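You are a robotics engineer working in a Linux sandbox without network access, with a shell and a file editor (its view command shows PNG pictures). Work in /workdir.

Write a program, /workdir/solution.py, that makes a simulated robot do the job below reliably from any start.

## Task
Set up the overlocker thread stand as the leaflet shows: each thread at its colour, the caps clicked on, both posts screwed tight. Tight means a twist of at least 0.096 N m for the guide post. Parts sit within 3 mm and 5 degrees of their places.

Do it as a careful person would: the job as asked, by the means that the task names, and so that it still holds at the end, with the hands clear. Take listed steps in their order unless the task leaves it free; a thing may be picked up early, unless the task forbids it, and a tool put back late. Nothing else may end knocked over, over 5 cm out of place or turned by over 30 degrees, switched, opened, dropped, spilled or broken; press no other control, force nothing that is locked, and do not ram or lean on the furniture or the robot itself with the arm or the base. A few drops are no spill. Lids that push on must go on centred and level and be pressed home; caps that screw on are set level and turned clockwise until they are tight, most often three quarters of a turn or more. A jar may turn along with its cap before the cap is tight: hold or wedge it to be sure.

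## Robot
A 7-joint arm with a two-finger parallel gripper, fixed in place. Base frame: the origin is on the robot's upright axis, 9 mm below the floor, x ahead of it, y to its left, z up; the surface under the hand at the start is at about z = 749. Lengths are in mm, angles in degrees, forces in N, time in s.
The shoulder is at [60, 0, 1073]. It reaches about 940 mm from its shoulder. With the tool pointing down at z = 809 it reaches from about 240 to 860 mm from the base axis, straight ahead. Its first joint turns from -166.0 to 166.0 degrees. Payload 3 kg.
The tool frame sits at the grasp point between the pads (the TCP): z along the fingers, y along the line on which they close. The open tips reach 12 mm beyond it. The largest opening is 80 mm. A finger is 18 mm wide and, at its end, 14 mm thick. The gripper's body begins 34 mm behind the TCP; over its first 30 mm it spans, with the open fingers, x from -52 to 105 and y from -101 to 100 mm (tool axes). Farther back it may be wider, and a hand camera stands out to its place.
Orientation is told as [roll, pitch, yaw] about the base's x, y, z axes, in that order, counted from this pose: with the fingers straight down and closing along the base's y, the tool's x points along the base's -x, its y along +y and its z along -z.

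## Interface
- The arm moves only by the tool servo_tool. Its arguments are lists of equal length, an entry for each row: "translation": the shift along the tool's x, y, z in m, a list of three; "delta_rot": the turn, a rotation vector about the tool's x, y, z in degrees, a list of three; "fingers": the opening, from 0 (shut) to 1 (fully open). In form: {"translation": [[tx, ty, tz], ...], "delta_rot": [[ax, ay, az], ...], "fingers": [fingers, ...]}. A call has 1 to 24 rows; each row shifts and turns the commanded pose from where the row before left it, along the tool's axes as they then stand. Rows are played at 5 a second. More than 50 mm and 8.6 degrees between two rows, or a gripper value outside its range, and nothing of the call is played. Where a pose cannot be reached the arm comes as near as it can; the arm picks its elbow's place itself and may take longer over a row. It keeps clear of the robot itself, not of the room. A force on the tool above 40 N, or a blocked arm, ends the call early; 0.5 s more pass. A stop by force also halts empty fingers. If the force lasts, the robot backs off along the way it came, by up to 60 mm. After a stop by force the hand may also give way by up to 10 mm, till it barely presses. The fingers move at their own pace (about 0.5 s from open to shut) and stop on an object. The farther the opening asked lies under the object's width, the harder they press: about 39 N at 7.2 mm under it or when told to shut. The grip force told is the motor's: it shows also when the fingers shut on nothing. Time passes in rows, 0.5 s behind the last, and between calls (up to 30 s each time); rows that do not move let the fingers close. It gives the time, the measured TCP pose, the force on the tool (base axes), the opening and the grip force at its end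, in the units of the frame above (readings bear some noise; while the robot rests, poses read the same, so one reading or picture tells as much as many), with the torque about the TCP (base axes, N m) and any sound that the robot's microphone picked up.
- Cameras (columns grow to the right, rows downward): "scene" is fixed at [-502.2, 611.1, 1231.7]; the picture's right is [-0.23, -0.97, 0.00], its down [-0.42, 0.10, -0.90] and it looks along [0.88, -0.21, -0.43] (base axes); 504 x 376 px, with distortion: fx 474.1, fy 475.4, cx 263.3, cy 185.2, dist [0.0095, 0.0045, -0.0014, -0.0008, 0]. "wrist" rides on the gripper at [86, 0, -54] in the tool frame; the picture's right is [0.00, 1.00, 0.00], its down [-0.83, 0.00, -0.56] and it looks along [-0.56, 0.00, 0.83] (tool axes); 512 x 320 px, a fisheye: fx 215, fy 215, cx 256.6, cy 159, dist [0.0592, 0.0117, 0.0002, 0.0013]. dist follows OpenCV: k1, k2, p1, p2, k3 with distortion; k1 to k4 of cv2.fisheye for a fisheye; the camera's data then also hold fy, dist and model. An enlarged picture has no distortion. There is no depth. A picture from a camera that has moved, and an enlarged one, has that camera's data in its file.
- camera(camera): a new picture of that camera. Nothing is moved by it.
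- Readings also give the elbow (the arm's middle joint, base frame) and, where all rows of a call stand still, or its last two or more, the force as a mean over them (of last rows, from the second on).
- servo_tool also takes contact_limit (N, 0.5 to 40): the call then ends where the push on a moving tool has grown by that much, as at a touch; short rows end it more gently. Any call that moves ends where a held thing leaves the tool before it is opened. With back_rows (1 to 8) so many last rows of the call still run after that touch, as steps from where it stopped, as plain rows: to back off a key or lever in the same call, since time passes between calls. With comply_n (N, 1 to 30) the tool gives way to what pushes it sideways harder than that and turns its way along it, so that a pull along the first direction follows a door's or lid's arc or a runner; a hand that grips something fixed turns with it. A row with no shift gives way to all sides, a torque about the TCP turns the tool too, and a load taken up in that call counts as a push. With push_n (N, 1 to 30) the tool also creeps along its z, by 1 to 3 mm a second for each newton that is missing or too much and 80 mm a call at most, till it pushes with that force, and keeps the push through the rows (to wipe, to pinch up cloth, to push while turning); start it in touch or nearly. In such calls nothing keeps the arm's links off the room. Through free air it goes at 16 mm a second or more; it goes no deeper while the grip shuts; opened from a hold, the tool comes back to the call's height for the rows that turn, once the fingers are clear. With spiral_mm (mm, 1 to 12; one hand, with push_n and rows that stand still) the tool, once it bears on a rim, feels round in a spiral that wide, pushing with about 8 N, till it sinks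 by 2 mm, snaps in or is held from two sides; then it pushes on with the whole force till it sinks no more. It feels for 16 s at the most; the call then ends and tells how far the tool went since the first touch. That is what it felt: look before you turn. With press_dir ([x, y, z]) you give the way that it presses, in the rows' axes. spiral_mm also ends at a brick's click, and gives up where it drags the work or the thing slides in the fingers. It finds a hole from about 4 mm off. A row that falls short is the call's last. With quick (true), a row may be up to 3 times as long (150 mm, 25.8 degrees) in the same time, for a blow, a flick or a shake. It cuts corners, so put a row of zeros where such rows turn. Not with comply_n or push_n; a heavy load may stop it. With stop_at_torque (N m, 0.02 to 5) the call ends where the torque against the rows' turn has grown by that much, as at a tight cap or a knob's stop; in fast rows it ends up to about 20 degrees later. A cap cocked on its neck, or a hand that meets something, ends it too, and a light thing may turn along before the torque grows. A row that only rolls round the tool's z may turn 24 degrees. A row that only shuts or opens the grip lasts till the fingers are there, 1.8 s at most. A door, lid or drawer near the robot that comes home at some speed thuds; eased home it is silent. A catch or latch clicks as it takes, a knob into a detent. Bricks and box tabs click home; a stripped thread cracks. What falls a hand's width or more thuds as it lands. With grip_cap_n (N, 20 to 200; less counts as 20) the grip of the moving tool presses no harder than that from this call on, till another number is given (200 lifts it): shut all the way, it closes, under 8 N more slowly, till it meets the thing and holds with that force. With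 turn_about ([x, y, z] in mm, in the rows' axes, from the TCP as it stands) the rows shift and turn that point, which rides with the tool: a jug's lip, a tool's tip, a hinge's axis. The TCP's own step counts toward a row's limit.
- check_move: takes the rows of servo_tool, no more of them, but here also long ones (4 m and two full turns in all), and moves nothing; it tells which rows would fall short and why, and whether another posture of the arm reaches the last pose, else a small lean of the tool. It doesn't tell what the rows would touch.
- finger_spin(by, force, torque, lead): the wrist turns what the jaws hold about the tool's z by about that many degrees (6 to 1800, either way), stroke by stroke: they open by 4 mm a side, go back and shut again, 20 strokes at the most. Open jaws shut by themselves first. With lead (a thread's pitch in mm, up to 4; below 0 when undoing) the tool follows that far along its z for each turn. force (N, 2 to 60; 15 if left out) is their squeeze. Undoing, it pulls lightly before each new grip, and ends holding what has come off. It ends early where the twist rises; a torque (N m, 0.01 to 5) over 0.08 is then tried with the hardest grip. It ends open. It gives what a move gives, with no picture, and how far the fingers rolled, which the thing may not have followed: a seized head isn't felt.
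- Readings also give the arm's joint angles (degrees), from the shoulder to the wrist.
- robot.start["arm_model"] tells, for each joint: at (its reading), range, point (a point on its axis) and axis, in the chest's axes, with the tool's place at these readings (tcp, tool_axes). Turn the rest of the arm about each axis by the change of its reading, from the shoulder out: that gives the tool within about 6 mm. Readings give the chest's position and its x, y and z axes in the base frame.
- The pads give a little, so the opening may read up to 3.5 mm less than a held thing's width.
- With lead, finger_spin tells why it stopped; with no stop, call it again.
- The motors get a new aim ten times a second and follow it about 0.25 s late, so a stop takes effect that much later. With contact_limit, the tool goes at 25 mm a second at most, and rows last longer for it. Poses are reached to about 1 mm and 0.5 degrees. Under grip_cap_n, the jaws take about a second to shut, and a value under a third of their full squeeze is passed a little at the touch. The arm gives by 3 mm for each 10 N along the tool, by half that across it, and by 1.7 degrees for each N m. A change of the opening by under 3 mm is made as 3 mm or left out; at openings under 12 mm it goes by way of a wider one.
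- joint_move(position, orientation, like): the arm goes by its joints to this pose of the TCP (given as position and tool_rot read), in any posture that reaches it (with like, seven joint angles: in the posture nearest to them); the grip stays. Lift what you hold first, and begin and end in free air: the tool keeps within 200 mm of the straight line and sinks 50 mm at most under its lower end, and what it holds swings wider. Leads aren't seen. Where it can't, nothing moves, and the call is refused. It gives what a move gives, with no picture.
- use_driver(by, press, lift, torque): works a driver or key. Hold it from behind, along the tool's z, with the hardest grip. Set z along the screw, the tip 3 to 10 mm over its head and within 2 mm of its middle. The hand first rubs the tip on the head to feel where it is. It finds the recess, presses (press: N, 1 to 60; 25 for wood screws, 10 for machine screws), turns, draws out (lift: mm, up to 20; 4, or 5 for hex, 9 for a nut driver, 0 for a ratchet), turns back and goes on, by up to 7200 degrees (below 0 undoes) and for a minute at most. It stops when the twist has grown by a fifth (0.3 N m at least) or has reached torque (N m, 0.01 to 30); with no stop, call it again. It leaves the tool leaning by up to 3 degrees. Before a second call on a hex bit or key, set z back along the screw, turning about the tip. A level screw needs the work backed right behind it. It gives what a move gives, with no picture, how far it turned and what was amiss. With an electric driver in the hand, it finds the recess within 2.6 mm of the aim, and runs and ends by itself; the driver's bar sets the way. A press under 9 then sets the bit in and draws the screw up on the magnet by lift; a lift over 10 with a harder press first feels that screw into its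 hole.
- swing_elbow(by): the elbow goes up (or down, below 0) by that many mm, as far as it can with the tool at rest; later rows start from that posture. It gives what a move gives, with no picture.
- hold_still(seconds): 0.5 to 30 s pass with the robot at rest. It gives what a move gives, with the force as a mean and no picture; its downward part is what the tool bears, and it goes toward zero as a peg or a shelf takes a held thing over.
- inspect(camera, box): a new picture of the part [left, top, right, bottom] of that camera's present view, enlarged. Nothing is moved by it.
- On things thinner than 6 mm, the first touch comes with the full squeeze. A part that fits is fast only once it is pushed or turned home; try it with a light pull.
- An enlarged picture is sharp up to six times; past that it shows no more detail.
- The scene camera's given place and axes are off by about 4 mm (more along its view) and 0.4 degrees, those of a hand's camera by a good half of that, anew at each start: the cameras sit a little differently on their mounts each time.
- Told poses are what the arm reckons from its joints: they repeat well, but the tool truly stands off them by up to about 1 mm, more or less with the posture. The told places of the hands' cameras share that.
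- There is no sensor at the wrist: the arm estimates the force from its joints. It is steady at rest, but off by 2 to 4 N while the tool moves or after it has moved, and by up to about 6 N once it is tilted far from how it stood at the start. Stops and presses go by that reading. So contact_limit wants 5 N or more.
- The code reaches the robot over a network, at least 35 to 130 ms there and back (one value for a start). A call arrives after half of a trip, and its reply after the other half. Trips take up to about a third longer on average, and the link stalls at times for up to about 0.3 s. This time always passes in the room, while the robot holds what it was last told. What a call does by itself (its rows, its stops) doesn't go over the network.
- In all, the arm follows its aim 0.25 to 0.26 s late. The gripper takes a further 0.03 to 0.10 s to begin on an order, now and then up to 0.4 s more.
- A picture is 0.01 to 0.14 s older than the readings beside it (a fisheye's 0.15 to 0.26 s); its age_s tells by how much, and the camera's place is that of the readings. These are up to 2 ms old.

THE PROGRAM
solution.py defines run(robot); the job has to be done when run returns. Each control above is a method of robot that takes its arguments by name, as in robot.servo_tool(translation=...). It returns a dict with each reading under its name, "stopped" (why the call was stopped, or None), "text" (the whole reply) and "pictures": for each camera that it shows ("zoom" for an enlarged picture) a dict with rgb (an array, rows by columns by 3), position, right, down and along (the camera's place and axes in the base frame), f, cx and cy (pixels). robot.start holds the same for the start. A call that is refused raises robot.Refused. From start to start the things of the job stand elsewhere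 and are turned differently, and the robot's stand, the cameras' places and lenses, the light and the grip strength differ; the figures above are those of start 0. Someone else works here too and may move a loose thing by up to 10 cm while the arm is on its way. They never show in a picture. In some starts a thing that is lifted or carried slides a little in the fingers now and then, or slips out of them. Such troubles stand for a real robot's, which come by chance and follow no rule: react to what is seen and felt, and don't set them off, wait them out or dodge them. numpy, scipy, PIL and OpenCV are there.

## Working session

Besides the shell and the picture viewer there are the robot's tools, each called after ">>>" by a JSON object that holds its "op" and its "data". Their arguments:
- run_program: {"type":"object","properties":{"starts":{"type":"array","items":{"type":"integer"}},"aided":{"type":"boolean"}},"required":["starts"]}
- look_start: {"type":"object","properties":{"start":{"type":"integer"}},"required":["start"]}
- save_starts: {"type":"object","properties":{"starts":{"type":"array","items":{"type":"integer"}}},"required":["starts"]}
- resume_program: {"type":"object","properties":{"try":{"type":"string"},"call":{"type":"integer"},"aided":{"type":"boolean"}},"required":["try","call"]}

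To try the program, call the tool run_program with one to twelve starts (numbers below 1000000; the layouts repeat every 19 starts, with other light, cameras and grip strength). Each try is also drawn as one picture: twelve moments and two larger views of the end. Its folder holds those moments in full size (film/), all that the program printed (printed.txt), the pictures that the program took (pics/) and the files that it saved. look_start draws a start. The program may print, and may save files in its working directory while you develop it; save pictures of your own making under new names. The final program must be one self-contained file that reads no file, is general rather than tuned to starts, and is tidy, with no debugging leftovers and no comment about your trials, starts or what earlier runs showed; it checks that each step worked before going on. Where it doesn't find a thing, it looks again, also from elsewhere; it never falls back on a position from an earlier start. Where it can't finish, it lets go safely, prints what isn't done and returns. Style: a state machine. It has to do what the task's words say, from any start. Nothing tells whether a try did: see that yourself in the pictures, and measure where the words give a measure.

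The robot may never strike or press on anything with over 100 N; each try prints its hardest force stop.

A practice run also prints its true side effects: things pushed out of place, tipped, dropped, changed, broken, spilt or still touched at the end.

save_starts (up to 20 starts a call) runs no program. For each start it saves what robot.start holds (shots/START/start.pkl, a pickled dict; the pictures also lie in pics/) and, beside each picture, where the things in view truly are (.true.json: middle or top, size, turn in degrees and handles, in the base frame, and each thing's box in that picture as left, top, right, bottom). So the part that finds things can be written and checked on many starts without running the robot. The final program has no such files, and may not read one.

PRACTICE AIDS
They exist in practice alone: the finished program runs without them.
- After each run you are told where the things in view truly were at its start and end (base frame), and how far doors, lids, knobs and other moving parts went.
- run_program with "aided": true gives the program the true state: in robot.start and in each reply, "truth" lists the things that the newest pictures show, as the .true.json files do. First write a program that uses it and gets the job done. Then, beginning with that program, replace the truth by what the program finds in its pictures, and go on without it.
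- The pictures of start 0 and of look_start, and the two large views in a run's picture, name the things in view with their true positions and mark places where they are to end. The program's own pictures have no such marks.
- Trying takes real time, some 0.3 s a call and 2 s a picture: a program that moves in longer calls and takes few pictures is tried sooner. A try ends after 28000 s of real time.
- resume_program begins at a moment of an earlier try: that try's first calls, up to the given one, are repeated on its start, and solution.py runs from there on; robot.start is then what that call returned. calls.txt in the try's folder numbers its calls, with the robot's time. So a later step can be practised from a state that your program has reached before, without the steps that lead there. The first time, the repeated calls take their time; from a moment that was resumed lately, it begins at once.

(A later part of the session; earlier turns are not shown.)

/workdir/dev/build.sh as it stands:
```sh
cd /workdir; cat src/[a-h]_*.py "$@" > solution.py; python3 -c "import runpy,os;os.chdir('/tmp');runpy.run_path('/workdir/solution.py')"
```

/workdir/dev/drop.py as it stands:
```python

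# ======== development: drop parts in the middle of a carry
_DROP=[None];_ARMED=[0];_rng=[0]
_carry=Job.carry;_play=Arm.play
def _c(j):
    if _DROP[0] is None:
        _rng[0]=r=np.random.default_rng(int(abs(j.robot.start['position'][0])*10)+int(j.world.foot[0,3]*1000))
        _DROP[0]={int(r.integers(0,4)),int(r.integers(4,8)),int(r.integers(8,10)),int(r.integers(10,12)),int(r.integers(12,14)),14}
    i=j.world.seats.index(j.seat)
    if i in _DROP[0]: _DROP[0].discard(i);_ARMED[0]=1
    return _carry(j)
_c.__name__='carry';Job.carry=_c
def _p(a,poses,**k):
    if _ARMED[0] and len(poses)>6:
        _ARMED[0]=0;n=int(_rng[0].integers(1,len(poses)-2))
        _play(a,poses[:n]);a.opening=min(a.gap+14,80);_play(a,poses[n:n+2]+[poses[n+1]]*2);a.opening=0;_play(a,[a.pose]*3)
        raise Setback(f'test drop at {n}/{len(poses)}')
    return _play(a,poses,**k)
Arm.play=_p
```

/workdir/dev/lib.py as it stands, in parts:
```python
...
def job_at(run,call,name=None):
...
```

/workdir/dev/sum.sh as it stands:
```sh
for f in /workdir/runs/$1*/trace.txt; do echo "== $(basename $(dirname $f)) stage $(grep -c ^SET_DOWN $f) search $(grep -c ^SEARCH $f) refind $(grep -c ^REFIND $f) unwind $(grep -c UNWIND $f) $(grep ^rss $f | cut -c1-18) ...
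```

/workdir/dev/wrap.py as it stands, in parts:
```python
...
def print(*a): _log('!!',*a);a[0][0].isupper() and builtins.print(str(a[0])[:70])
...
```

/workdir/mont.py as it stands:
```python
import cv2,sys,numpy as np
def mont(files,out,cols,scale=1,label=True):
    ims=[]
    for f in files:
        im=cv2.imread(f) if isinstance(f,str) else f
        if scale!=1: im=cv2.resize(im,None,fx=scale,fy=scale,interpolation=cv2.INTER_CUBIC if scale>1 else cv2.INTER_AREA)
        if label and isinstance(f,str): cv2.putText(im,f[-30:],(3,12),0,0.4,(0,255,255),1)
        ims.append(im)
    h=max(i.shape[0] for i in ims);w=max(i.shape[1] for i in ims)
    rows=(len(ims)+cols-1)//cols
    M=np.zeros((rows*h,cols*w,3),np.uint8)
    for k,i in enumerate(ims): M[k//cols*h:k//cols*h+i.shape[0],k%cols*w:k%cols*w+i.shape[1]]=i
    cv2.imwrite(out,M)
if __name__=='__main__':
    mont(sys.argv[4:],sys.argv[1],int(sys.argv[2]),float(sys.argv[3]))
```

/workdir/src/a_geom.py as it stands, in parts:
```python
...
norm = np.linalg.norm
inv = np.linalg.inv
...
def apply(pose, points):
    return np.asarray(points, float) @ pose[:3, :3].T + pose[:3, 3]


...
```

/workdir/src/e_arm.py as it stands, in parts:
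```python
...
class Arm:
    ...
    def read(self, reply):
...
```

>>> {"op": "run_program", "data": {"starts": [24,48,46,26,25]}}

```text
start 24: the program ran to its end; ended at 1367 s after 756 calls; force stops 0; side effects: none; picture: runs/018_start24/film.png
truly, at the start (base frame, mm): thread stand foot middle [480.0, 292.0, 809.0], turned 9.0 degrees; grey centring cone middle [722.0, 117.0, 768.0], turned 169.0 degrees; overlocker cone middle [356.0, 425.0, 798.0], turned -118.0 degrees; grey centring cone middle [726.0, -23.0, 768.0], turned 168.0 degrees; overlocker cone middle [333.0, 501.0, 798.0], turned -59.0 degrees; grey centring cone middle [642.0, 198.0, 768.0], turned 28.0 degrees; overlocker cone middle [128.0, 623.0, 768.0], turned 38.0 degrees; grey centring cone middle [774.0, 11.0, 768.0], turned -175.0 degrees; overlocker cone middle [280.0, 709.0, 769.0], turned 26.0 degrees; thread guide bar middle [541.0, 6.0, 764.0], turned -60.0 degrees; white spindle cap middle [255.0, 552.0, 760.0], turned -155.0 degrees; white spindle cap middle [208.0, 497.0, 760.0], turned -149.0 degrees; white spindle cap middle [249.0, 431.0, 760.0], turned -162.0 degrees; white spindle cap middle [293.0, 402.0, 760.0], turned -59.0 degrees; guide post middle [679.0, 142.0, 846.0], turned -60.0 degrees; guide post middle [728.0, 55.0, 846.0], turned -60.0 degrees
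truly, at the end (base frame, mm): thread stand foot middle [480.0, 293.0, 809.0], turned 9.0 degrees; overlocker cone middle [383.0, 273.0, 810.0], turned 48.0 degrees; overlocker cone middle [448.0, 281.0, 810.0], turned -166.0 degrees; overlocker cone middle [513.0, 293.0, 810.0], turned 39.0 degrees; overlocker cone middle [580.0, 304.0, 810.0], turned 171.0 degrees; thread guide bar middle [477.0, 314.0, 948.0], turned 9.0 degrees; white spindle cap middle [448.0, 282.0, 868.0], turned -174.0 degrees; white spindle cap middle [383.0, 272.0, 868.0], turned 31.0 degrees; white spindle cap middle [514.0, 293.0, 868.0], turned -98.0 degrees; white spindle cap middle [579.0, 304.0, 868.0], turned -165.0 degrees; guide post middle [408.0, 327.0, 858.0], turned 31.0 degrees; guide post middle [538.0, 349.0, 858.0], turned -85.0 degrees; parts board middle [327.0, 522.0, 753.0], turned -59.0 degrees
The thread stand is set up.

start 48: the program ran to its end; ended at 1615 s after 855 calls; force stops 0; side effects: none; picture: runs/018_start48/film.png
truly, at the start (base frame, mm): thread stand foot middle [527.0, 288.0, 802.0], turned 28.0 degrees; grey centring cone middle [721.0, 104.0, 761.0], turned -67.0 degrees; overlocker cone middle [574.0, 568.0, 791.0], turned -79.0 degrees; grey centring cone middle [607.0, -72.0, 761.0], turned 74.0 degrees; overlocker cone middle [540.0, 720.0, 761.0], turned 22.0 degrees; grey centring cone middle [698.0, -110.0, 761.0], turned -7.0 degrees; overlocker cone middle [594.0, 470.0, 791.0], turned -79.0 degrees; grey centring cone middle [665.0, 90.0, 761.0], turned 22.0 degrees; overlocker cone middle [480.0, 724.0, 761.0], turned -173.0 degrees; thread guide bar middle [523.0, -48.0, 757.0], turned -81.0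 degrees; white spindle cap middle [367.0, 586.0, 753.0], turned 110.0 degrees; white spindle cap middle [395.0, 526.0, 753.0], turned -100.0 degrees; white spindle cap middle [435.0, 486.0, 753.0], turned -87.0 degrees; white spindle cap middle [500.0, 458.0, 753.0], turned -137.0 degrees; guide post middle [699.0, 33.0, 839.0], turned -81.0 degrees; guide post middle [716.0, -66.0, 839.0], turned -81.0 degrees
truly, at the end (base frame, mm): thread stand foot middle [527.0, 288.0, 802.0], turned 29.0 degrees; overlocker cone middle [443.0, 237.0, 803.0], turned 34.0 degrees; overlocker cone middle [499.0, 268.0, 803.0], turned 171.0 degrees; overlocker cone middle [557.0, 299.0, 803.0], turned -4.0 degrees; overlocker cone middle [617.0, 331.0, 803.0], turned -131.0 degrees; thread guide bar middle [516.0, 307.0, 941.0], turned 29.0 degrees; white spindle cap middle [500.0, 268.0, 861.0], turned 19.0 degrees; white spindle cap middle [616.0, 331.0, 861.0], turned -179.0 degrees; white spindle cap middle [558.0, 300.0, 861.0], turned -88.0 degrees; white spindle cap middle [442.0, 237.0, 861.0], turned -158.0 degrees; guide post middle [563.0, 360.0, 851.0], turned 17.0 degrees; guide post middle [447.0, 297.0, 851.0], turned -9.0 degrees; parts board middle [501.0, 525.0, 746.0], turned -79.0 degrees
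The thread stand is set up.

start 46: the program ran to its end; ended at 1374 s after 759 calls; force stops 0; side effects: none; picture: runs/018_start46/film.png
truly, at the start (base frame, mm): thread stand foot middle [510.0, 401.0, 804.0], turned 37.0 degrees; grey centring cone middle [749.0, 241.0, 763.0], turned -77.0 degrees; overlocker cone middle [397.0, 812.0, 793.0], turned 68.0 degrees; grey centring cone middle [699.0, 330.0, 763.0], turned 46.0 degrees; overlocker cone middle [381.0, 642.0, 793.0], turned -155.0 degrees; grey centring cone middle [813.0, 163.0, 763.0], turned -92.0 degrees; overlocker cone middle [548.0, 602.0, 763.0], turned -139.0 degrees; grey centring cone middle [634.0, 309.0, 762.0], turned 27.0 degrees; overlocker cone middle [290.0, 709.0, 793.0], turned 121.0 degrees; thread guide bar middle [630.0, 133.0, 759.0], turned -48.0 degrees; white spindle cap middle [214.0, 758.0, 753.0], turned 142.0 degrees; white spindle cap middle [167.0, 646.0, 749.0], turned 34.0 degrees; white spindle cap middle [286.0, 620.0, 755.0], turned -54.0 degrees; white spindle cap middle [349.0, 540.0, 752.0], turned -25.0 degrees; guide post middle [735.0, 296.0, 841.0], turned -48.0 degrees; guide post middle [802.0, 222.0, 841.0], turned -48.0 degrees
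truly, at the end (base frame, mm): thread stand foot middle [509.0, 402.0, 804.0], turned 38.0 degrees; overlocker cone middle [434.0, 337.0, 805.0], turned 1.0 degrees; overlocker cone middle [485.0, 377.0, 805.0], turned -55.0 degrees; overlocker cone middle [539.0, 418.0, 805.0], turned 51.0 degrees; overlocker cone middle [589.0, 458.0, 805.0], turned -28.0 degrees; thread guide bar middle [494.0, 419.0, 943.0], turned 38.0 degrees; white spindle cap middle [538.0, 418.0, 863.0], turned 151.0 degrees; white spindle cap middle [590.0, 458.0, 863.0], turned -149.0 degrees; white spindle cap middle [486.0, 378.0, 863.0], turned -108.0 degrees; white spindle cap middle [433.0, 337.0, 863.0], turned -31.0 degrees; guide post middle [428.0, 398.0, 853.0], turned -160.0 degrees; guide post middle [533.0, 479.0, 853.0], turned 18.0 degrees; parts board middle [706.0, 202.0, 750.0], turned -48.0 degrees
The thread stand is set up.

start 26: the program ran to its end; ended at 1436 s after 775 calls; force stops 0; side effects: none; picture: runs/018_start26/film.png
truly, at the start (base frame, mm): thread stand foot middle [513.0, 303.0, 805.0], turned -171.0 degrees; grey centring cone middle [769.0, 146.0, 764.0], turned 158.0 degrees; overlocker cone middle [364.0, 684.0, 794.0], turned -77.0 degrees; grey centring cone middle [842.0, 29.0, 762.0], turned 97.0 degrees; overlocker cone middle [328.0, 426.0, 794.0], turned -12.0 degrees; grey centring cone middle [659.0, 225.0, 762.0], turned -64.0 degrees; overlocker cone middle [441.0, 537.0, 794.0], turned -55.0 degrees; grey centring cone middle [640.0, 157.0, 764.0], turned -81.0 degrees; overlocker cone middle [197.0, 692.0, 764.0], turned -139.0 degrees; thread guide bar middle [595.0, 12.0, 760.0], turned -53.0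 degrees; white spindle cap middle [210.0, 570.0, 756.0], turned -55.0 degrees; white spindle cap middle [221.0, 522.0, 756.0], turned -180.0 degrees; white spindle cap middle [383.0, 564.0, 756.0], turned 38.0 degrees; white spindle cap middle [385.0, 480.0, 756.0], turned -122.0 degrees; guide post middle [716.0, 164.0, 842.0], turned -53.0 degrees; guide post middle [775.0, 84.0, 842.0], turned -53.0 degrees
truly, at the end (base frame, mm): thread stand foot middle [513.0, 303.0, 805.0], turned -171.0 degrees; overlocker cone middle [610.0, 323.0, 806.0], turned -129.0 degrees; overlocker cone middle [544.0, 313.0, 806.0], turned -104.0 degrees; overlocker cone middle [479.0, 304.0, 806.0], turned 177.0 degrees; overlocker cone middle [415.0, 293.0, 806.0], turned 113.0 degrees; thread guide bar middle [517.0, 281.0, 944.0], turned -171.0 degrees; white spindle cap middle [414.0, 293.0, 864.0], turned -141.0 degrees; white spindle cap middle [610.0, 323.0, 864.0], turned 68.0 degrees; white spindle cap middle [479.0, 303.0, 864.0], turned -14.0 degrees; white spindle cap middle [545.0, 313.0, 864.0], turned -176.0 degrees; guide post middle [455.0, 248.0, 855.0], turned -65.0 degrees; guide post middle [585.0, 267.0, 855.0], turned 4.0 degrees; leaflet middle [716.0, 531.0, 873.0], turned -48.0 degrees; parts board middle [334.0, 551.0, 749.0], turned -55.0 degrees
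The thread stand is set up.

start 25: the program ran to its end; ended at 1433 s after 782 calls; force stops 0; side effects: none; picture: runs/018_start25/film.png
truly, at the start (base frame, mm): thread stand foot middle [645.0, -99.0, 803.0], turned 142.0 degrees; grey centring cone middle [641.0, -561.0, 760.0], turned 48.0 degrees; overlocker cone middle [876.0, 323.0, 762.0], turned 146.0 degrees; grey centring cone middle [679.0, -325.0, 762.0], turned 160.0 degrees; overlocker cone middle [669.0, 135.0, 792.0], turned 166.0 degrees; grey centring cone middle [601.0, -279.0, 759.0], turned 35.0 degrees; overlocker cone middle [734.0, 68.0, 792.0], turned -82.0 degrees; grey centring cone middle [588.0, -343.0, 762.0], turned 106.0 degrees; overlocker cone middle [815.0, 144.0, 792.0], turned -89.0 degrees; thread guide bar middle [503.0, -399.0, 758.0], turned -101.0 degrees; white spindle cap middle [759.0, 239.0, 754.0], turned 178.0 degrees; white spindle cap middle [638.0, 229.0, 754.0], turned -107.0 degrees; white spindle cap middle [621.0, 173.0, 754.0], turned -107.0 degrees; white spindle cap middle [586.0, 120.0, 754.0], turned -94.0 degrees; guide post middle [696.0, -386.0, 840.0], turned -101.0 degrees; guide post middle [677.0, -484.0, 840.0], turned -101.0 degrees
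truly, at the end (base frame, mm): thread stand foot middle [645.0, -99.0, 803.0], turned 141.0 degrees; overlocker cone middle [726.0, -156.0, 804.0], turned -73.0 degrees; overlocker cone middle [674.0, -116.0, 804.0], turned -179.0 degrees; overlocker cone middle [622.0, -73.0, 804.0], turned 150.0 degrees; overlocker cone middle [572.0, -34.0, 804.0], turned -42.0 degrees; thread guide bar middle [632.0, -117.0, 942.0], turned 141.0 degrees; white spindle cap middle [571.0, -33.0, 862.0], turned -164.0 degrees; white spindle cap middle [726.0, -157.0, 862.0], turned -49.0 degrees; white spindle cap middle [622.0, -74.0, 862.0], turned 162.0 degrees; white spindle cap middle [674.0, -116.0, 862.0], turned 129.0 degrees; guide post middle [668.0, -176.0, 853.0], turned 97.0 degrees; guide post middle [565.0, -94.0, 852.0], turned -22.0 degrees; leaflet middle [986.0, -140.0, 871.0], turned -118.0 degrees; parts board middle [603.0, -418.0, 749.0], turned -101.0 degrees
The thread stand is set up.
```

```bash
cd /workdir && sh dev/sum.sh 018; sh dev/build.sh dev/wrap.py dev/drop.py
```

```text
== 018_start24 stage 2 search 0 refind 0 unwind 0 rss 375 cpu 131.41
== 018_start25 stage 1 search 0 refind 0 unwind 0 rss 372 cpu 158.40
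237:!! pick: the fingers met something on their way down
309:!! pick: the fingers met something on their way down
== 018_start26 stage 2 search 0 refind 0 unwind 1 rss 375 cpu 142.40
== 018_start46 stage 1 search 0 refind 0 unwind 0 rss 372 cpu 135.94
== 018_start48 stage 4 search 0 refind 0 unwind 0 rss 374 cpu 175.13
135:!! roll_aside: the hand cannot get at the green thread
145:!! roll_aside: the blue thread is not where it was
```

>>> {"op": "run_program", "data": {"starts": [9,11,31,13,33], "aided": true}}

```text
start 9: the program ran to its end; ended at 740 s after 457 calls; force stops 0; side effects: none; picture: runs/019_start9/film.png
truly, at the start (base frame, mm): thread stand foot middle [714.0, 258.0, 814.0], turned 123.0 degrees; grey centring cone middle [727.0, -22.0, 773.0], turned -31.0 degrees; overlocker cone middle [644.0, 644.0, 802.0], turned -76.0 degrees; grey centring cone middle [793.0, 46.0, 773.0], turned 71.0 degrees; overlocker cone middle [593.0, 464.0, 802.0], turned 138.0 degrees; grey centring cone middle [679.0, 45.0, 773.0], turned -107.0 degrees; overlocker cone middle [679.0, 478.0, 802.0], turned -80.0 degrees; grey centring cone middle [765.0, -160.0, 773.0], turned -22.0 degrees; overlocker cone middle [570.0, 612.0, 802.0], turned -80.0 degrees; thread guide bar middle [626.0, -78.0, 768.0], turned -82.0 degrees; white spindle cap middle [463.0, 576.0, 764.0], turned -43.0 degrees; white spindle cap middle [576.0, 543.0, 764.0], turned 150.0 degrees; white spindle cap middle [478.0, 511.0, 764.0], turned -124.0 degrees; white spindle cap middle [504.0, 415.0, 764.0], turned -87.0 degrees; guide post middle [805.0, -3.0, 851.0], turned -82.0 degrees; guide post middle [819.0, -102.0, 851.0], turned -82.0 degrees
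truly, at the end (base frame, mm): thread stand foot middle [714.0, 258.0, 814.0], turned 123.0 degrees; grey centring cone middle [736.0, 232.0, 785.0], turned 33.0 degrees; overlocker cone middle [811.0, 345.0, 772.0], turned -149.0 degrees; overlocker cone middle [736.0, 232.0, 814.0], turned 174.0 degrees; overlocker cone middle [701.0, 287.0, 814.0], turned 71.0 degrees; grey centring cone middle [771.0, 176.0, 785.0], turned 35.0 degrees; overlocker cone middle [665.0, 343.0, 814.0], turned 29.0 degrees; thread guide bar middle [626.0, -78.0, 768.0], turned -82.0 degrees; white spindle cap middle [463.0, 576.0, 764.0], turned -43.0 degrees; white spindle cap middle [576.0, 543.0, 764.0], turned 150.0 degrees; white spindle cap middle [478.0, 511.0, 764.0], turned -124.0 degrees; white spindle cap middle [504.0, 415.0, 764.0], turned -87.0 degrees; guide post middle [805.0, -3.0, 851.0], turned -82.0 degrees; guide post middle [819.0, -102.0, 851.0], turned -82.0 degrees; leaflet middle [932.0, 357.0, 881.0], turned -76.0 degrees
Stopping: too many attempts failed.
Not done: yellow thread, cap, cap, cap, cap, guide post, guide post, g

start 11: the program ran to its end; ended at 1672 s after 917 calls; force stops 0; side effects: none; picture: runs/019_start11/film.png
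truly, at the start (base frame, mm): thread stand foot middle [328.0, 488.0, 808.0], turned 72.0 degrees; grey centring cone middle [467.0, 394.0, 765.0], turned 132.0 degrees; overlocker cone middle [90.0, 570.0, 796.0], turned -128.0 degrees; grey centring cone middle [512.0, 442.0, 764.0], turned -159.0 degrees; overlocker cone middle [191.0, 593.0, 796.0], turned 143.0 degrees; grey centring cone middle [537.0, 292.0, 767.0], turned -73.0 degrees; overlocker cone middle [254.0, 669.0, 796.0], turned 34.0 degrees; grey centring cone middle [633.0, 194.0, 764.0], turned 132.0 degrees; overlocker cone middle [50.0, 758.0, 796.0], turned 119.0 degrees; thread guide bar middle [465.0, 218.0, 762.0], turned -47.0 degrees; white spindle cap middle [-17.0, 712.0, 756.0], turned 117.0 degrees; white spindle cap middle [26.0, 607.0, 758.0], turned -39.0 degrees; white spindle cap middle [4.0, 540.0, 752.0], turned 120.0 degrees; white spindle cap middle [150.0, 647.0, 758.0], turned -136.0 degrees; guide post middle [568.0, 382.0, 845.0], turned -47.0 degrees; guide post middle [637.0, 309.0, 845.0], turned -47.0 degrees
truly, at the end (base frame, mm): thread stand foot middle [327.0, 488.0, 808.0], turned 72.0 degrees; overlocker cone middle [302.0, 394.0, 808.0], turned 40.0 degrees; overlocker cone middle [321.0, 455.0, 808.0], turned -36.0 degrees; overlocker cone middle [342.0, 519.0, 808.0], turned -42.0 degrees; overlocker cone middle [365.0, 581.0, 808.0], turned -162.0 degrees; thread guide bar middle [306.0, 496.0, 946.0], turned 72.0 degrees; white spindle cap middle [301.0, 393.0, 867.0], turned -159.0 degrees; white spindle cap middle [322.0, 456.0, 867.0], turned 150.0 degrees; white spindle cap middle [342.0, 518.0, 867.0], turned 19.0 degrees; white spindle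 cap middle [363.0, 581.0, 867.0], turned 135.0 degrees; guide post middle [305.0, 566.0, 857.0], turned -2.0 degrees; guide post middle [263.0, 440.0, 857.0], turned -26.0 degrees; parts board middle [540.0, 287.0, 754.0], turned -47.0 degrees
The thread stand is set up.

start 31: the program ran to its end; ended at 1570 s after 849 calls; force stops 0; side effects: none; picture: runs/019_start31/film.png
truly, at the start (base frame, mm): thread stand foot middle [355.0, 435.0, 800.0], turned -133.0 degrees; grey centring cone middle [551.0, 385.0, 759.0], turned 75.0 degrees; overlocker cone middle [151.0, 733.0, 789.0], turned 114.0 degrees; grey centring cone middle [597.0, 436.0, 759.0], turned 109.0 degrees; overlocker cone middle [192.0, 593.0, 789.0], turned -36.0 degrees; grey centring cone middle [798.0, 279.0, 753.0], turned -18.0 degrees; overlocker cone middle [240.0, 661.0, 789.0], turned 115.0 degrees; grey centring cone middle [673.0, 168.0, 757.0], turned 42.0 degrees; overlocker cone middle [111.0, 651.0, 789.0], turned -36.0 degrees; thread guide bar middle [528.0, 212.0, 755.0], turned -45.0 degrees; white spindle cap middle [7.0, 587.0, 750.0], turned -97.0 degrees; white spindle cap middle [107.0, 578.0, 751.0], turned -96.0 degrees; white spindle cap middle [141.0, 489.0, 751.0], turned 88.0 degrees; white spindle cap middle [235.0, 549.0, 751.0], turned -46.0 degrees; guide post middle [625.0, 380.0, 837.0], turned -45.0 degrees; guide post middle [696.0, 309.0, 837.0], turned -45.0 degrees
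truly, at the end (base frame, mm): thread stand foot middle [355.0, 435.0, 800.0], turned -133.0 degrees; overlocker cone middle [418.0, 511.0, 801.0], turned -73.0 degrees; overlocker cone middle [374.0, 463.0, 801.0], turned -8.0 degrees; overlocker cone middle [330.0, 413.0, 801.0], turned 3.0 degrees; overlocker cone middle [286.0, 365.0, 801.0], turned 67.0 degrees; thread guide bar middle [528.0, 212.0, 755.0], turned -45.0 degrees; white spindle cap middle [374.0, 463.0, 859.0], turned 123.0 degrees; white spindle cap middle [419.0, 511.0, 859.0], turned 81.0 degrees; white spindle cap middle [216.0, 510.0, 755.0], turned 81.0 degrees; white spindle cap middle [271.0, 477.0, 745.0], turned 21.0 degrees; guide post middle [625.0, 380.0, 837.0], turned -45.0 degrees; guide post middle [696.0, 309.0, 837.0], turned -45.0 degrees; parts board middle [177.0, 610.0, 744.0], turned -36.0 degrees
Stopping: too many attempts failed.
Not done: cap, cap, guide post, guide post, guide bar

start 13: the program ran to its end; ended at 2114 s after 1144 calls; force stops 1, the hardest at 48 N; side effects: none; picture: runs/019_start13/film.png
truly, at the start (base frame, mm): thread stand foot middle [308.0, 515.0, 808.0], turned 78.0 degrees; grey centring cone middle [466.0, 384.0, 767.0], turned -45.0 degrees; overlocker cone middle [-5.0, 837.0, 796.0], turned 167.0 degrees; grey centring cone middle [610.0, 361.0, 767.0], turned -41.0 degrees; overlocker cone middle [72.0, 672.0, 796.0], turned 177.0 degrees; grey centring cone middle [547.0, 421.0, 767.0], turned -94.0 degrees; overlocker cone middle [72.0, 783.0, 796.0], turned -147.0 degrees; grey centring cone middle [692.0, 407.0, 763.0], turned -106.0 degrees; overlocker cone middle [-53.0, 730.0, 796.0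], turned -27.0 degrees; thread guide bar middle [465.0, 301.0, 762.0], turned -32.0 degrees; white spindle cap middle [-96.0, 675.0, 758.0], turned -23.0 degrees; white spindle cap middle [-47.0, 632.0, 758.0], turned -27.0 degrees; white spindle cap middle [4.0, 695.0, 758.0], turned -128.0 degrees; white spindle cap middle [130.0, 630.0, 756.0], turned 54.0 degrees; guide post middle [522.0, 486.0, 845.0], turned -32.0 degrees; guide post middle [607.0, 433.0, 845.0], turned -32.0 degrees
truly, at the end (base frame, mm): thread stand foot middle [308.0, 515.0, 808.0], turned 78.0 degrees; overlocker cone middle [291.0, 416.0, 808.0], turned 95.0 degrees; overlocker cone middle [306.0, 483.0, 808.0], turned 164.0 degrees; overlocker cone middle [321.0, 546.0, 808.0], turned -103.0 degrees; overlocker cone middle [334.0, 611.0, 808.0], turned 50.0 degrees; thread guide bar middle [465.0, 301.0, 762.0], turned -32.0 degrees; white spindle cap middle [319.0, 546.0, 867.0], turned 31.0 degrees; white spindle cap middle [292.0, 417.0, 867.0], turned 9.0 degrees; white spindle cap middle [306.0, 482.0, 867.0], turned -37.0 degrees; white spindle cap middle [333.0, 611.0, 867.0], turned 15.0 degrees; guide post middle [371.0, 432.0, 767.0], turned 75.0 degrees; guide post middle [249.0, 460.0, 857.0], turned -6.0 degrees; folded blue t-shirt middle [-374.0, 893.0, 774.0], turned -31.0 degrees; yellow t-shirt middle [-137.0, 1049.0, 774.0], its own corners (two of the hem, then the upper outer ends) [[-99.0, 1118.0, 744.0], [-130.0, 1053.0, 744.0], [-246.0, 1059.0, 744.0], [-42.0, 1055.0, 744.0]], the middle of its top edge [-200.0, 989.0, 748.0], 20% lying open; parts board middle [28.0, 690.0, 752.0], turned -20.0 degrees; folded blue t-shirt middle [-372.0, 904.0, 753.0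], turned -33.0 degrees
Stopping: too many attempts failed.
Not done: guide post, guide bar

start 33: the program ran to its end; ended at 1390 s after 824 calls; force stops 0; side effects: none; picture: runs/019_start33/film.png
truly, at the start (base frame, mm): thread stand foot middle [663.0, 241.0, 798.0], turned -80.0 degrees; grey centring cone middle [674.0, 6.0, 757.0], turned -171.0 degrees; overlocker cone middle [572.0, 559.0, 787.0], turned -75.0 degrees; grey centring cone middle [659.0, -101.0, 757.0], turned 118.0 degrees; overlocker cone middle [515.0, 426.0, 787.0], turned -53.0 degrees; grey centring cone middle [747.0, -152.0, 757.0], turned 82.0 degrees; overlocker cone middle [625.0, 434.0, 787.0], turned 65.0 degrees; grey centring cone middle [653.0, -198.0, 754.0], turned -25.0 degrees; overlocker cone middle [538.0, 629.0, 787.0], turned -96.0 degrees; thread guide bar middle [551.0, -85.0, 753.0], turned -75.0 degrees; white spindle cap middle [458.0, 632.0, 747.0], turned 77.0 degrees; white spindle cap middle [394.0, 573.0, 749.0], turned 113.0 degrees; white spindle cap middle [457.0, 489.0, 749.0], turned -75.0 degrees; white spindle cap middle [407.0, 397.0, 749.0], turned 73.0 degrees; guide post middle [720.0, 11.0, 835.0], turned -75.0 degrees; guide post middle [745.0, -86.0, 835.0], turned -75.0 degrees
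truly, at the end (base frame, mm): thread stand foot middle [663.0, 241.0, 798.0], turned -80.0 degrees; overlocker cone middle [642.0, 336.0, 799.0], turned -105.0 degrees; overlocker cone middle [652.0, 273.0, 799.0], turned 131.0 degrees; overlocker cone middle [664.0, 208.0, 799.0], turned -53.0 degrees; overlocker cone middle [675.0, 143.0, 799.0], turned -91.0 degrees; thread guide bar middle [551.0, -85.0, 753.0], turned -75.0 degrees; white spindle cap middle [652.0, 272.0, 857.0], turned 112.0 degrees; white spindle cap middle [641.0, 337.0, 857.0], turned -15.0 degrees; white spindle cap middle [664.0, 207.0, 857.0], turned -53.0 degrees; white spindle cap middle [478.0, 168.0, 747.0], turned 84.0 degrees; guide post middle [720.0, 11.0, 835.0], turned -75.0 degrees; guide post middle [745.0, -86.0, 835.0], turned -75.0 degrees; parts board middle [650.0, -59.0, 744.0], turned -75.0 degrees; leaflet middle [883.0, 340.0, 866.0], turned -89.0 degrees; parts board middle [512.0, 513.0, 742.0], turned -76.0 degrees
Stopping: too many attempts failed.
The hand could not be drawn clear: the arm fell short
Not done: cap, guide post, guide post, guide bar
```

```bash
cd /workdir; sh dev/sum.sh 019 90 | awk '{k=$0; sub(/^[0-9]+:/,"",k); if(k!=p) print; else printf "+"; p=k}'
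```

```text
== 019_start11 stage 0 search 6 refind 0 unwind 0 rss 375 cpu 199.53
42:!! carry: test drop at 16/29
112:!! pick: the yellow thread is not where it was
183:!! carry: test drop at 10/22
215:!! carry: test drop at 3/26
322:!! pick: the fingers met something on their way down
331:!! carry: test drop at 7/17
402:!! carry: test drop at 13/23
438:!! carry: test drop at 9/27
== 019_start13 stage 2 search 10 refind 0 unwind 0 rss 375 cpu 802.36
18:!! pick: stopped in row 4: the held thing left the tool; the commanded pose is now the 
92:!! carry: test drop at 5/29
144:!! carry: test drop at 8/23
237:!! pick: the fingers met something on their way down
246:!! carry: test drop at 13/21
260:!! carry: stopped in row 5: the held thing left the tool; the commanded pose is now th
310:   STOP stopped in row 1: the force on the tool passed its limit at 48 N (the readings
345:!! carry: test drop at 2/24
387:!! insert: the cap does not find its pin
464:!! carry: test drop at 21/26
514:!! roll_aside: the hand cannot get at the guide post
++++== 019_start31 stage 0 search 7 refind 11 unwind 0 rss 375 cpu 297.25
60:!! carry: test drop at 15/21
132:!! carry: test drop at 5/18
209:!! carry: test drop at 8/22
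316:!! carry: test drop at 10/29
== 019_start33 stage 3 search 10 refind 0 unwind 0 rss 375 cpu 235.40
41:!! carry: test drop at 21/29
137:!! carry: test drop at 6/19
233:!! pick: the fingers met something on their way down
274:!! carry: test drop at 14/21
400:!! carry: test drop at 15/23
405:!! search: the arm fell short
++++== 019_start9 stage 0 search 2 refind 0 unwind 0 rss 375 cpu 127.49
16:!! pick: the centring cone is not where it was
86:!! carry: test drop at 8/24
178:!! carry: test drop at 20/34
189:!! roll_aside: the hand cannot get at the yellow thread
+++++
```

```bash
cd /workdir && sed -n 312,372p runs/019_start31/trace.txt | cut -c1-140; echo; sed -n 396,416p runs/019_start33/trace.txt | cut -c1-140; echo; sed -n 303,313p runs/019_start13/trace.txt | cut -c1-140
```

```text
   probe False left [0.6 0.9 0.7] F [-0.2 -0.6  1.2]
   gap 26.7 [ 0.2 -0.9 13.7]
CARRY c674 t1172 r1175 cap 10 
   heard thud
!! carry: test drop at 10/29
RECOVER c677 t1177 r1179 cap 10 
   LOSE cap [277.8 468.7 841.1] t0.4 [97.2 97.2 97.2 63.4]
CHOOSE c680 t1182 r1181 cap 10 
SEARCH c680 t1182 r1181 cap 10 ['cap']
   LOSE cap [277.3 273.8 751.7] t90.2 [97.2 97.2 63.4 21. ]
   detect cap False ['0.72 [270.5 476.4 734.8] t0.7']
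   detect cap True ['0.60 [208.1 510.6 755.9] t94.7']
CHOOSE c689 t1198 r1216 cap 10 
LOOK c689 t1198 r1217 cap 10 
PICK c697 t1227 r1232 cap 10 
   grasp [225.7 507.5 755.1] t89.7 cost 34 pitch -45 w 27.8 (array([-44.4,  -5.1,   0. ]), np.float64(96.49052195620945))
   probe False left [-0.1  0.9 -0.2] F [-3.2 -4.   0.8]
   gap 27.0 [ 9.4  0.9 14.2]
CARRY c704 t1239 r1241 cap 10 
   held s1.00 moved 1.3 [10.4  0.3 13.6] [-41.4   0.2 -39.6] 27.0
   foot s0.00 [0. 0. 0.] -0.00
REFIND_FOOT c708 t1244 r1247 cap 10 
   elbow [13.4 43.6 52.1] [40.8 31.5 17.4] 1.6s 1.2
   foot s0.81 [-0.9 -1.  -0.4] 0.03
CARRY c716 t1265 r1268 cap 10 
   held s1.00 moved 0.4 [10.7  0.4 13.4] [-41.5   0.1 -39.5] 27.0
   foot s0.00 [0. 0. 0.] 0.00
REFIND_FOOT c721 t1274 r1277 cap 10 
   foot s0.81 [ 0.2 -0.2 -0.5] 0.09
CARRY c728 t1294 r1296 cap 10 
   held s0.99 moved 0.4 [10.9  0.2 13.6] [-41.5   0.2 -39.6] 27.0
   foot s0.00 [0. 0. 0.] -0.00
REFIND_FOOT c733 t1302 r1305 cap 10 
   foot s0.82 [ 0.6  0.3 -0.4] 0.11
CARRY c740 t1322 r1323 cap 10 
   held s1.00 moved 0.3 [10.6  0.2 13.7] [-41.4   0.1 -39.6] 27.0
   foot s0.00 [0. 0. 0.] 0.00
REFIND_FOOT c745 t1330 r1332 cap 10 
   elbow [ 87.3  35.9 -37. ] [61.9 30.4 -6.9] 1.4s 1.3
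   foot s0.82 [ 0.7  0.2 -0.2] 0.16
CARRY c753 t1351 r1354 cap 10 
   held s1.00 moved 0.2 [10.7  0.2 13.6] [-41.4   0.  -39.6] 27.0
   foot s0.00 [0. 0. 0.] 0.00
REFIND_FOOT c758 t1360 r1363 cap 10 
   foot s0.82 [-1.  -1.  -0.3] 0.04
CARRY c765 t1379 r1383 cap 10 
   held s1.00 moved 0.2 [10.6  0.3 13.7] [-41.4  -0.1 -39.6] 27.0
   foot s0.00 [0. 0. 0.] 0.00
REFIND_FOOT c770 t1387 r1393 cap 10 
   foot s0.82 [-1.2 -1.  -0.4] 0.07
CARRY c777 t1406 r1412 cap 10 
   held s0.99 moved 0.2 [10.5  0.2 13.6] [-41.5  -0.1 -39.5] 27.0
   foot s0.00 [0. 0. 0.] -0.00
REFIND_FOOT c782 t1415 r1421 cap 10 
   foot s0.82 [ 0.3  0.  -0.4] 0.08
CARRY c789 t1435 r1442 cap 10 
   held s1.00 moved 0.1 [10.5  0.3 13.6] [-41.4  -0.1 -39.6] 27.0
   foot s0.00 [0. 0. 0.] 0.00
REFIND_FOOT c794 t1443 r1452 cap 10 
   foot s0.82 [-1.  -1.1 -0.4] 0.03
CARRY c801 t1462 r1473 cap 10 

   grasp [439.6 291.6 746.3] t87.7 cost 33 pitch -45 w 27.8 (array([-20.2, -37.6,   0. ]), np.float64(151.82891066799817))
   probe False left [-0.  -0.5  0.2] F [1.6 0.4 0.7]
   gap 27.5 [ 9.2 -0.7 14.3]
CARRY c800 t1356 r1324 cap 11 
!! carry: test drop at 15/23
RECOVER c803 t1363 r1329 cap 11 
   LOSE cap [614.  174.6 837.4] t30.9 [87.8 87.6 87.6 90.1]
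CHOOSE c806 t1368 r1331 cap 11 
SEARCH c806 t1368 r1331 cap 11 ['cap']
!! search: the arm fell short
RECOVER c807 t1371 r1333 cap 11 
CHOOSE c810 t1374 r1334 cap 11 
SEARCH c810 t1374 r1334 cap 11 ['cap']
!! search: the arm fell short
RECOVER c811 t1375 r1335 cap 11 
CHOOSE c814 t1379 r1336 cap 11 
SEARCH c814 t1379 r1336 cap 11 ['cap']
!! search: the arm fell short
RECOVER c815 t1380 r1337 cap 11 
CHOOSE c818 t1383 r1338 cap 11 
SEARCH c818 t1383 r1338 cap 11 ['cap']

   foot s0.89 [ 0.1  0.3 -0.1] 0.01
   rise cap s0.96 -0.2 [ 0.3  0.3 -0.2] t0.1
CHOOSE c653 t1130 r1085 cap 8 
LOOK c653 t1130 r1086 cap 9 
PICK c661 t1143 r1095 cap 9 
   grasp [  3.9 695.8 748.4] t0.4 cost 0 pitch 0 w 27.8 (array([ 0.1, -0.4,  0. ]), np.float64(54.27445834301108))
   probe False left [ 0.  -0.1  0.2] F [-0.1 -0.2  1.3]
   STOP stopped in row 1: the force on the tool passed its limit at 48 N (the readings are from after the stop); the commanded pose is now t
   gap 27.4 [-0.2 -0.2 13.7]
CARRY c668 t1154 r1102 cap 9 
   held s0.94 moved 0.6 [ 0.1  0.2 13.5] [ -0.5  -1.3 -57.3] 27.4
```

```bash
cd /workdir && python3 - <<'E'
import cv2,numpy as np
ims=[cv2.imread(f'runs/019_start{s}/film.png')[600:] for s in (9,31,33,13)]
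cv2.imwrite('/tmp/m.png',np.vstack(ims))
E
```

```text
(no output)
```

View /tmp/m.png

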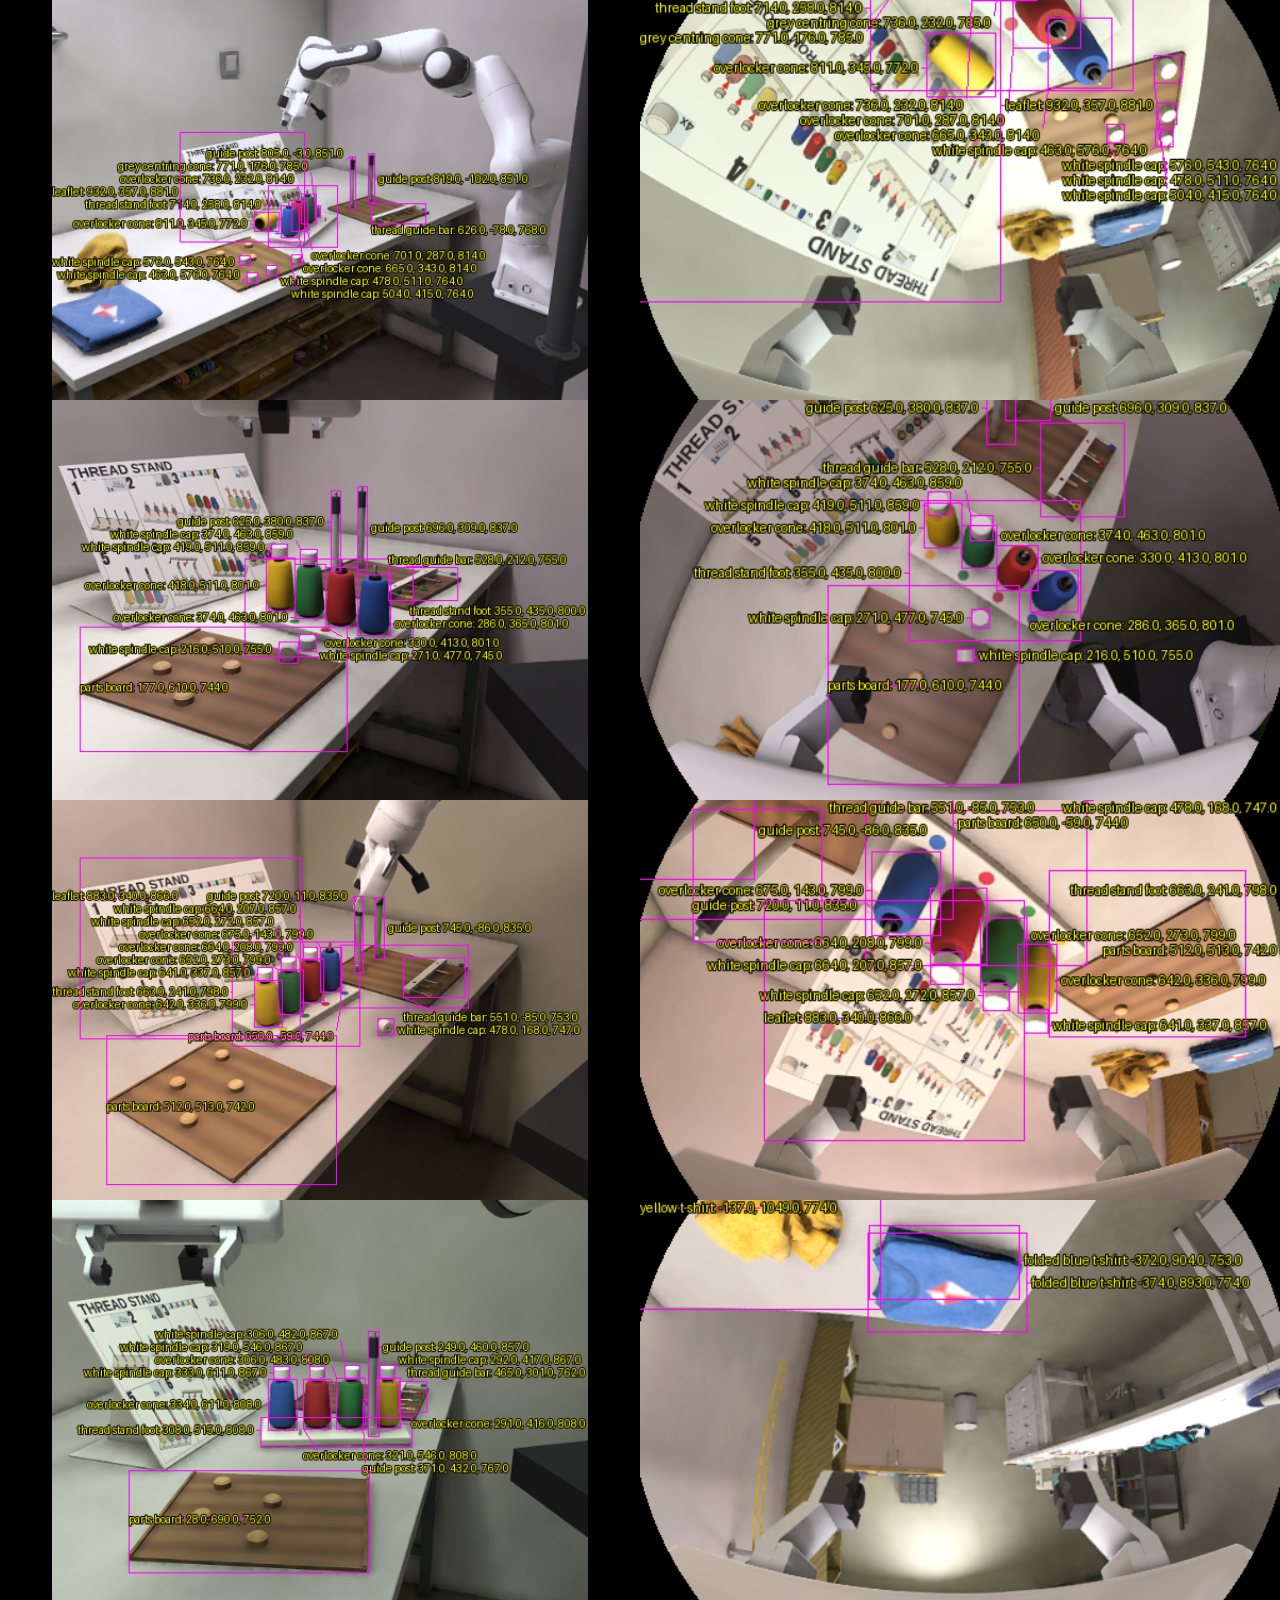

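```bash
cd /workdir && grep -n "POSTURE\|elbow" runs/019_start33/trace.txt | tail -4; sed -n 385,396p runs/019_start33/trace.txt | cut -c1-140; grep -A3 "^80[0-7]\b" runs/019_start33/calls.txt | cut -c1-330 | tail -12; cat > /tmp/v.py <<'E'
exec(open('/workdir/dev/lib.py').read())
for run in ('019_start9','019_start13'):
    j=job_at(run,0,'roll_aside');p=j.part;w=j.world
    L=inv(w.foot)@p.pose;print(run,'in foot frame',L[:3,3],L[:3,2],'base',p.pose[:3,3],p.pose[:3,2],'table',w.table,'r',norm((apply(p.pose,p.kind.shape.middle)-j.model.shoulder)[:2]))
    L=inv(w.leaflet)@p.pose;print(' leaflet frame',L[:3,3],L[:3,2])
    print([ (s.kind.name,s.done) for s in w.seats[4:8]])
E
python3 /tmp/v.py
```

```text
375:   elbow [13.1 44.3 27.4] [19.9 42.3 18.4] 1.1s 1.0
376:   elbow [15.2 57.2 31.4] [19.1 55.4 24.7] 1.0s 0.8
381:   POSTURE [  33.    54.5   29.9   69.6  -19.8   67.4 -127.7] [  52.4   50.3    0.1   70.     6.1   65.7 -139.6]
390:   elbow [ 72.  -25.  -45.2] [ 38.7 -18.5 -10.6] 1.5s 0.9
LOOK c767 t1281 r1263 cap 11 
   LOSE cap [289.5 574.8 737. ] t30.2 [10.2 16.  19.3 16.1]
   detect cap False []
CHOOSE c775 t1294 r1274 cap 11 
SEARCH c775 t1294 r1274 cap 11 ['cap']
   elbow [ 72.  -25.  -45.2] [ 38.7 -18.5 -10.6] 1.5s 0.9
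   detect cap False []
   detect cap True ['0.60 [439.2 292.3 746.5] t88.5']
CHOOSE c785 t1314 r1302 cap 11 
LOOK c785 t1314 r1303 cap 11 
PICK c793 t1342 r1315 cap 11 
   grasp [439.6 291.6 746.3] t87.7 cost 33 pitch -45 w 27.8 (array([-20.2, -37.6,   0. ]), np.float64(151.82891066799817))
800 1356.4 s servo_tool
801 1360.3 s servo_tool
802 1361.7 s servo_tool
803 1363.1 s servo_tool
804 1364.3 s servo_tool
805 1365.7 s servo_tool
806 1368.4 s servo_tool
807 1371.0 s servo_tool
808 1372.1 s servo_tool
809 1373.3 s servo_tool
810 1374.1 s servo_tool
019_start9 in foot frame [  67.87 -126.75    8.97] [-1.    0.05 -0.08] base [787.5  385.7  775.73] [ 0.49 -0.87 -0.07] table 748.526761331845 r 826.1974468706973
 leaflet frame [-65.14   7.54  41.36] [ 0.96  0.07 -0.27]
[('yellow thread', False), ('green thread', np.True_), ('red thread', np.True_), ('blue thread', np.True_)]
019_start13 in foot frame [117.27 717.71  -8.15] [ 0.91 -0.42 -0.01] base [-366.42  774.35  753.09] [ 0.59  0.8  -0.01] table 743.224076575317 r 928.2222767830395
 leaflet frame [-658.4  -175.1   319.43] [ 0.04  0.5  -0.87]
[('yellow thread', np.True_), ('green thread', np.True_), ('red thread', np.True_), ('blue thread', np.True_)]
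```

```bash
cd /workdir && sed -n 464,516p runs/019_start13/trace.txt | grep -v "CHOOSE\|elbow\|POSTURE" | cut -c1-140; cat > solution.py <<'E'
def run(robot):
    s=robot.start
    print({k:v for k,v in s.items() if k in('position','tool_rot','joint angles','elbow')}); print(s.get('arm_model',{}).get('range'))
    r=robot.check_move(translation=[[0,0,-0.05]],delta_rot=[[0,0,0]],fingers=[1]);print(r['text'][:400])
    r=robot.swing_elbow(by=200);print(r['text'][:400])
E
```

```text
!! carry: test drop at 21/26
RECOVER c921 t1550 r1494 guide post 12 
   LOSE guide post [279.7 462.1 898.3] t0.4 [94.5 94.4 93.6 90.2]
SEARCH c924 t1554 r1496 guide post 12 ['guide post']
   detect guide post False []
   detect guide post True []
   detect guide post False []
   detect guide post True ['0.62 [-367.6  761.3  748.5] t89.0']
LOOK c973 t1657 r1815 guide post 12 
PICK c981 t1696 r1833 guide post 12 
   grasp [606.6 433.3 748.8] t0.1 cost 0 pitch 0 w 17.0 (array([-0.1, -0. ,  0. ]), np.float64(-75.20036561213549))
   probe False left [ 0.2 -0.3 -0.8] F [1.1 1.  1. ]
   gap 17.9 [  0.3   0.7 163.4]
CARRY c988 t1709 r1845 guide post 12 
   held s0.79 moved 0.4 [  0.3   0.5 163.1] [  0.2  -0.2 -57.3] 17.9
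   foot s0.80 [-1.  -0.4  0.1] -0.21
INSERT c993 t1718 r1854 guide post 12 
   held s0.72 moved 0.3 [  0.4   0.2 163.3] [  0.2  -0.1 -57.3] 17.9
   probe False left [ 0.  -0.3 -0.3] F [0.1 2.2 1. ]
   tip [-0.   0.6] -6.3 guide post
   tip [-0.   0.6] -6.3 guide post
   probe True left [-0.8  0.3  6.2] F [0.2 0.2 0.5]
SCREW c999 t1725 r1865 guide post 12 
   spin (1090.0, '') [248.7 460.4 925. ] [-0.9  1.4  0.3]
   spin (312.0, 'the twist at the wrist rose to the torque asked for') [249.  460.3 923.7] [ 0.2  1.3 -0.1]
   spin (2.0, 'the twist at the wrist rose to the torque asked for') [249.6 460.6 923.8] [-0.3  0.2  1.2]
VERIFY c1003 t1837 r2042 guide post 12 
   foot s0.88 [ 0.5 -0.1  0.4] 0.25
   rise guide post s0.93 -0.4 [ 0.2  0.2 -0.4] t0.1
LOOK c1011 t1846 r2049 guide post 13 
   LOSE guide post [-367.6  761.3  748.5] t89.0 [53.5 55.7 55.7 57.3]
   detect guide post False []
SEARCH c1020 t1860 r2058 guide post 13 ['guide post']
   detect guide post False []
   detect guide post True []
   detect guide post False []
   detect guide post True ['0.61 [-366.4  767.4  756.6] t91.0']
LOOK c1070 t1966 r2376 guide post 13 
PICK c1080 t2010 r2399 guide post 13 
MAKE_ROOM c1080 t2010 r2399 guide post 13 
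ROLL_ASIDE c1080 t2010 r2400 guide post 13 
!! roll_aside: the hand cannot get at the guide post
RECOVER c1080 t2010 r2400 guide post 13 
```

>>> {"op": "resume_program", "data": {"try": "019_start33", "call": 806, "aided": true}}

```text
start 33: the program ran to its end; ended at 1369 s after 2 calls; force stops 0; side effects: none; picture: runs/020_start33/film.png
truly, at the start (base frame, mm): thread stand foot middle [663.0, 241.0, 798.0], turned -80.0 degrees; grey centring cone middle [674.0, 6.0, 757.0], turned -171.0 degrees; overlocker cone middle [572.0, 559.0, 787.0], turned -75.0 degrees; grey centring cone middle [659.0, -101.0, 757.0], turned 118.0 degrees; overlocker cone middle [515.0, 426.0, 787.0], turned -53.0 degrees; grey centring cone middle [747.0, -152.0, 757.0], turned 82.0 degrees; overlocker cone middle [625.0, 434.0, 787.0], turned 65.0 degrees; grey centring cone middle [653.0, -198.0, 754.0], turned -25.0 degrees; overlocker cone middle [538.0, 629.0, 787.0], turned -96.0 degrees; thread guide bar middle [551.0, -85.0, 753.0], turned -75.0 degrees; white spindle cap middle [458.0, 632.0, 747.0], turned 77.0 degrees; white spindle cap middle [394.0, 573.0, 749.0], turned 113.0 degrees; white spindle cap middle [457.0, 489.0, 749.0], turned -75.0 degrees; white spindle cap middle [407.0, 397.0, 749.0], turned 73.0 degrees; guide post middle [720.0, 11.0, 835.0], turned -75.0 degrees; guide post middle [745.0, -86.0, 835.0], turned -75.0 degrees
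truly, at the end (base frame, mm): thread stand foot middle [663.0, 241.0, 798.0], turned -80.0 degrees; overlocker cone middle [642.0, 336.0, 799.0], turned -105.0 degrees; overlocker cone middle [652.0, 273.0, 799.0], turned 131.0 degrees; overlocker cone middle [664.0, 208.0, 799.0], turned -53.0 degrees; overlocker cone middle [675.0, 143.0, 799.0], turned -91.0 degrees; thread guide bar middle [551.0, -85.0, 753.0], turned -75.0 degrees; white spindle cap middle [652.0, 272.0, 857.0], turned 112.0 degrees; white spindle cap middle [641.0, 337.0, 857.0], turned -15.0 degrees; white spindle cap middle [664.0, 207.0, 857.0], turned -53.0 degrees; white spindle cap middle [478.0, 168.0, 747.0], turned 84.0 degrees; guide post middle [720.0, 11.0, 835.0], turned -75.0 degrees; guide post middle [745.0, -86.0, 835.0], turned -75.0 degrees; parts board middle [650.0, -59.0, 744.0], turned -75.0 degrees; leaflet middle [883.0, 340.0, 866.0], turned -89.0 degrees; parts board middle [512.0, 513.0, 742.0], turned -76.0 degrees
{'position': [605.9, 180.0, 994.9], 'tool_rot': [-32.0, -27.6, 81.5], 'joint angles': [-3.0, 12.1, 9.6, 120.4, -124.6, -15.3, 62.3], 'elbow': [206.0, 5.9, 1365.0]}
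[[-164.0, 164.0], [-99.0, 99.0], [-164.0, 164.0], [6.0, 174.0], [-164.0, 164.0], [-33.0, 179.0], [-209.0, 119.0]]
every row is in reach
time: 1369.4
position: [605.7, 180.1, 994.4]
tool_rot: [-32.0, -27.6, 81.5]
force: [2.5, -0.6, 0.2]
moment: [-0.16, -0.1, -0.17]
finger_gap: 5.9
grip_force: 0.0
joint angles: [-3.0, 12.1, 9.7, 120.4, -124.7, -15.3, 62.4]
elbow: [206.0, 5.9, 1365.0]
out of reach, approached as far as the arm can: row 1
chest position: [-0.0, -0.2, 1073.0]
chest axes: [[1.0, 0.0, 0.0], [0.0, 1.0, 0.0], [0.0, 0.0, 1.
```

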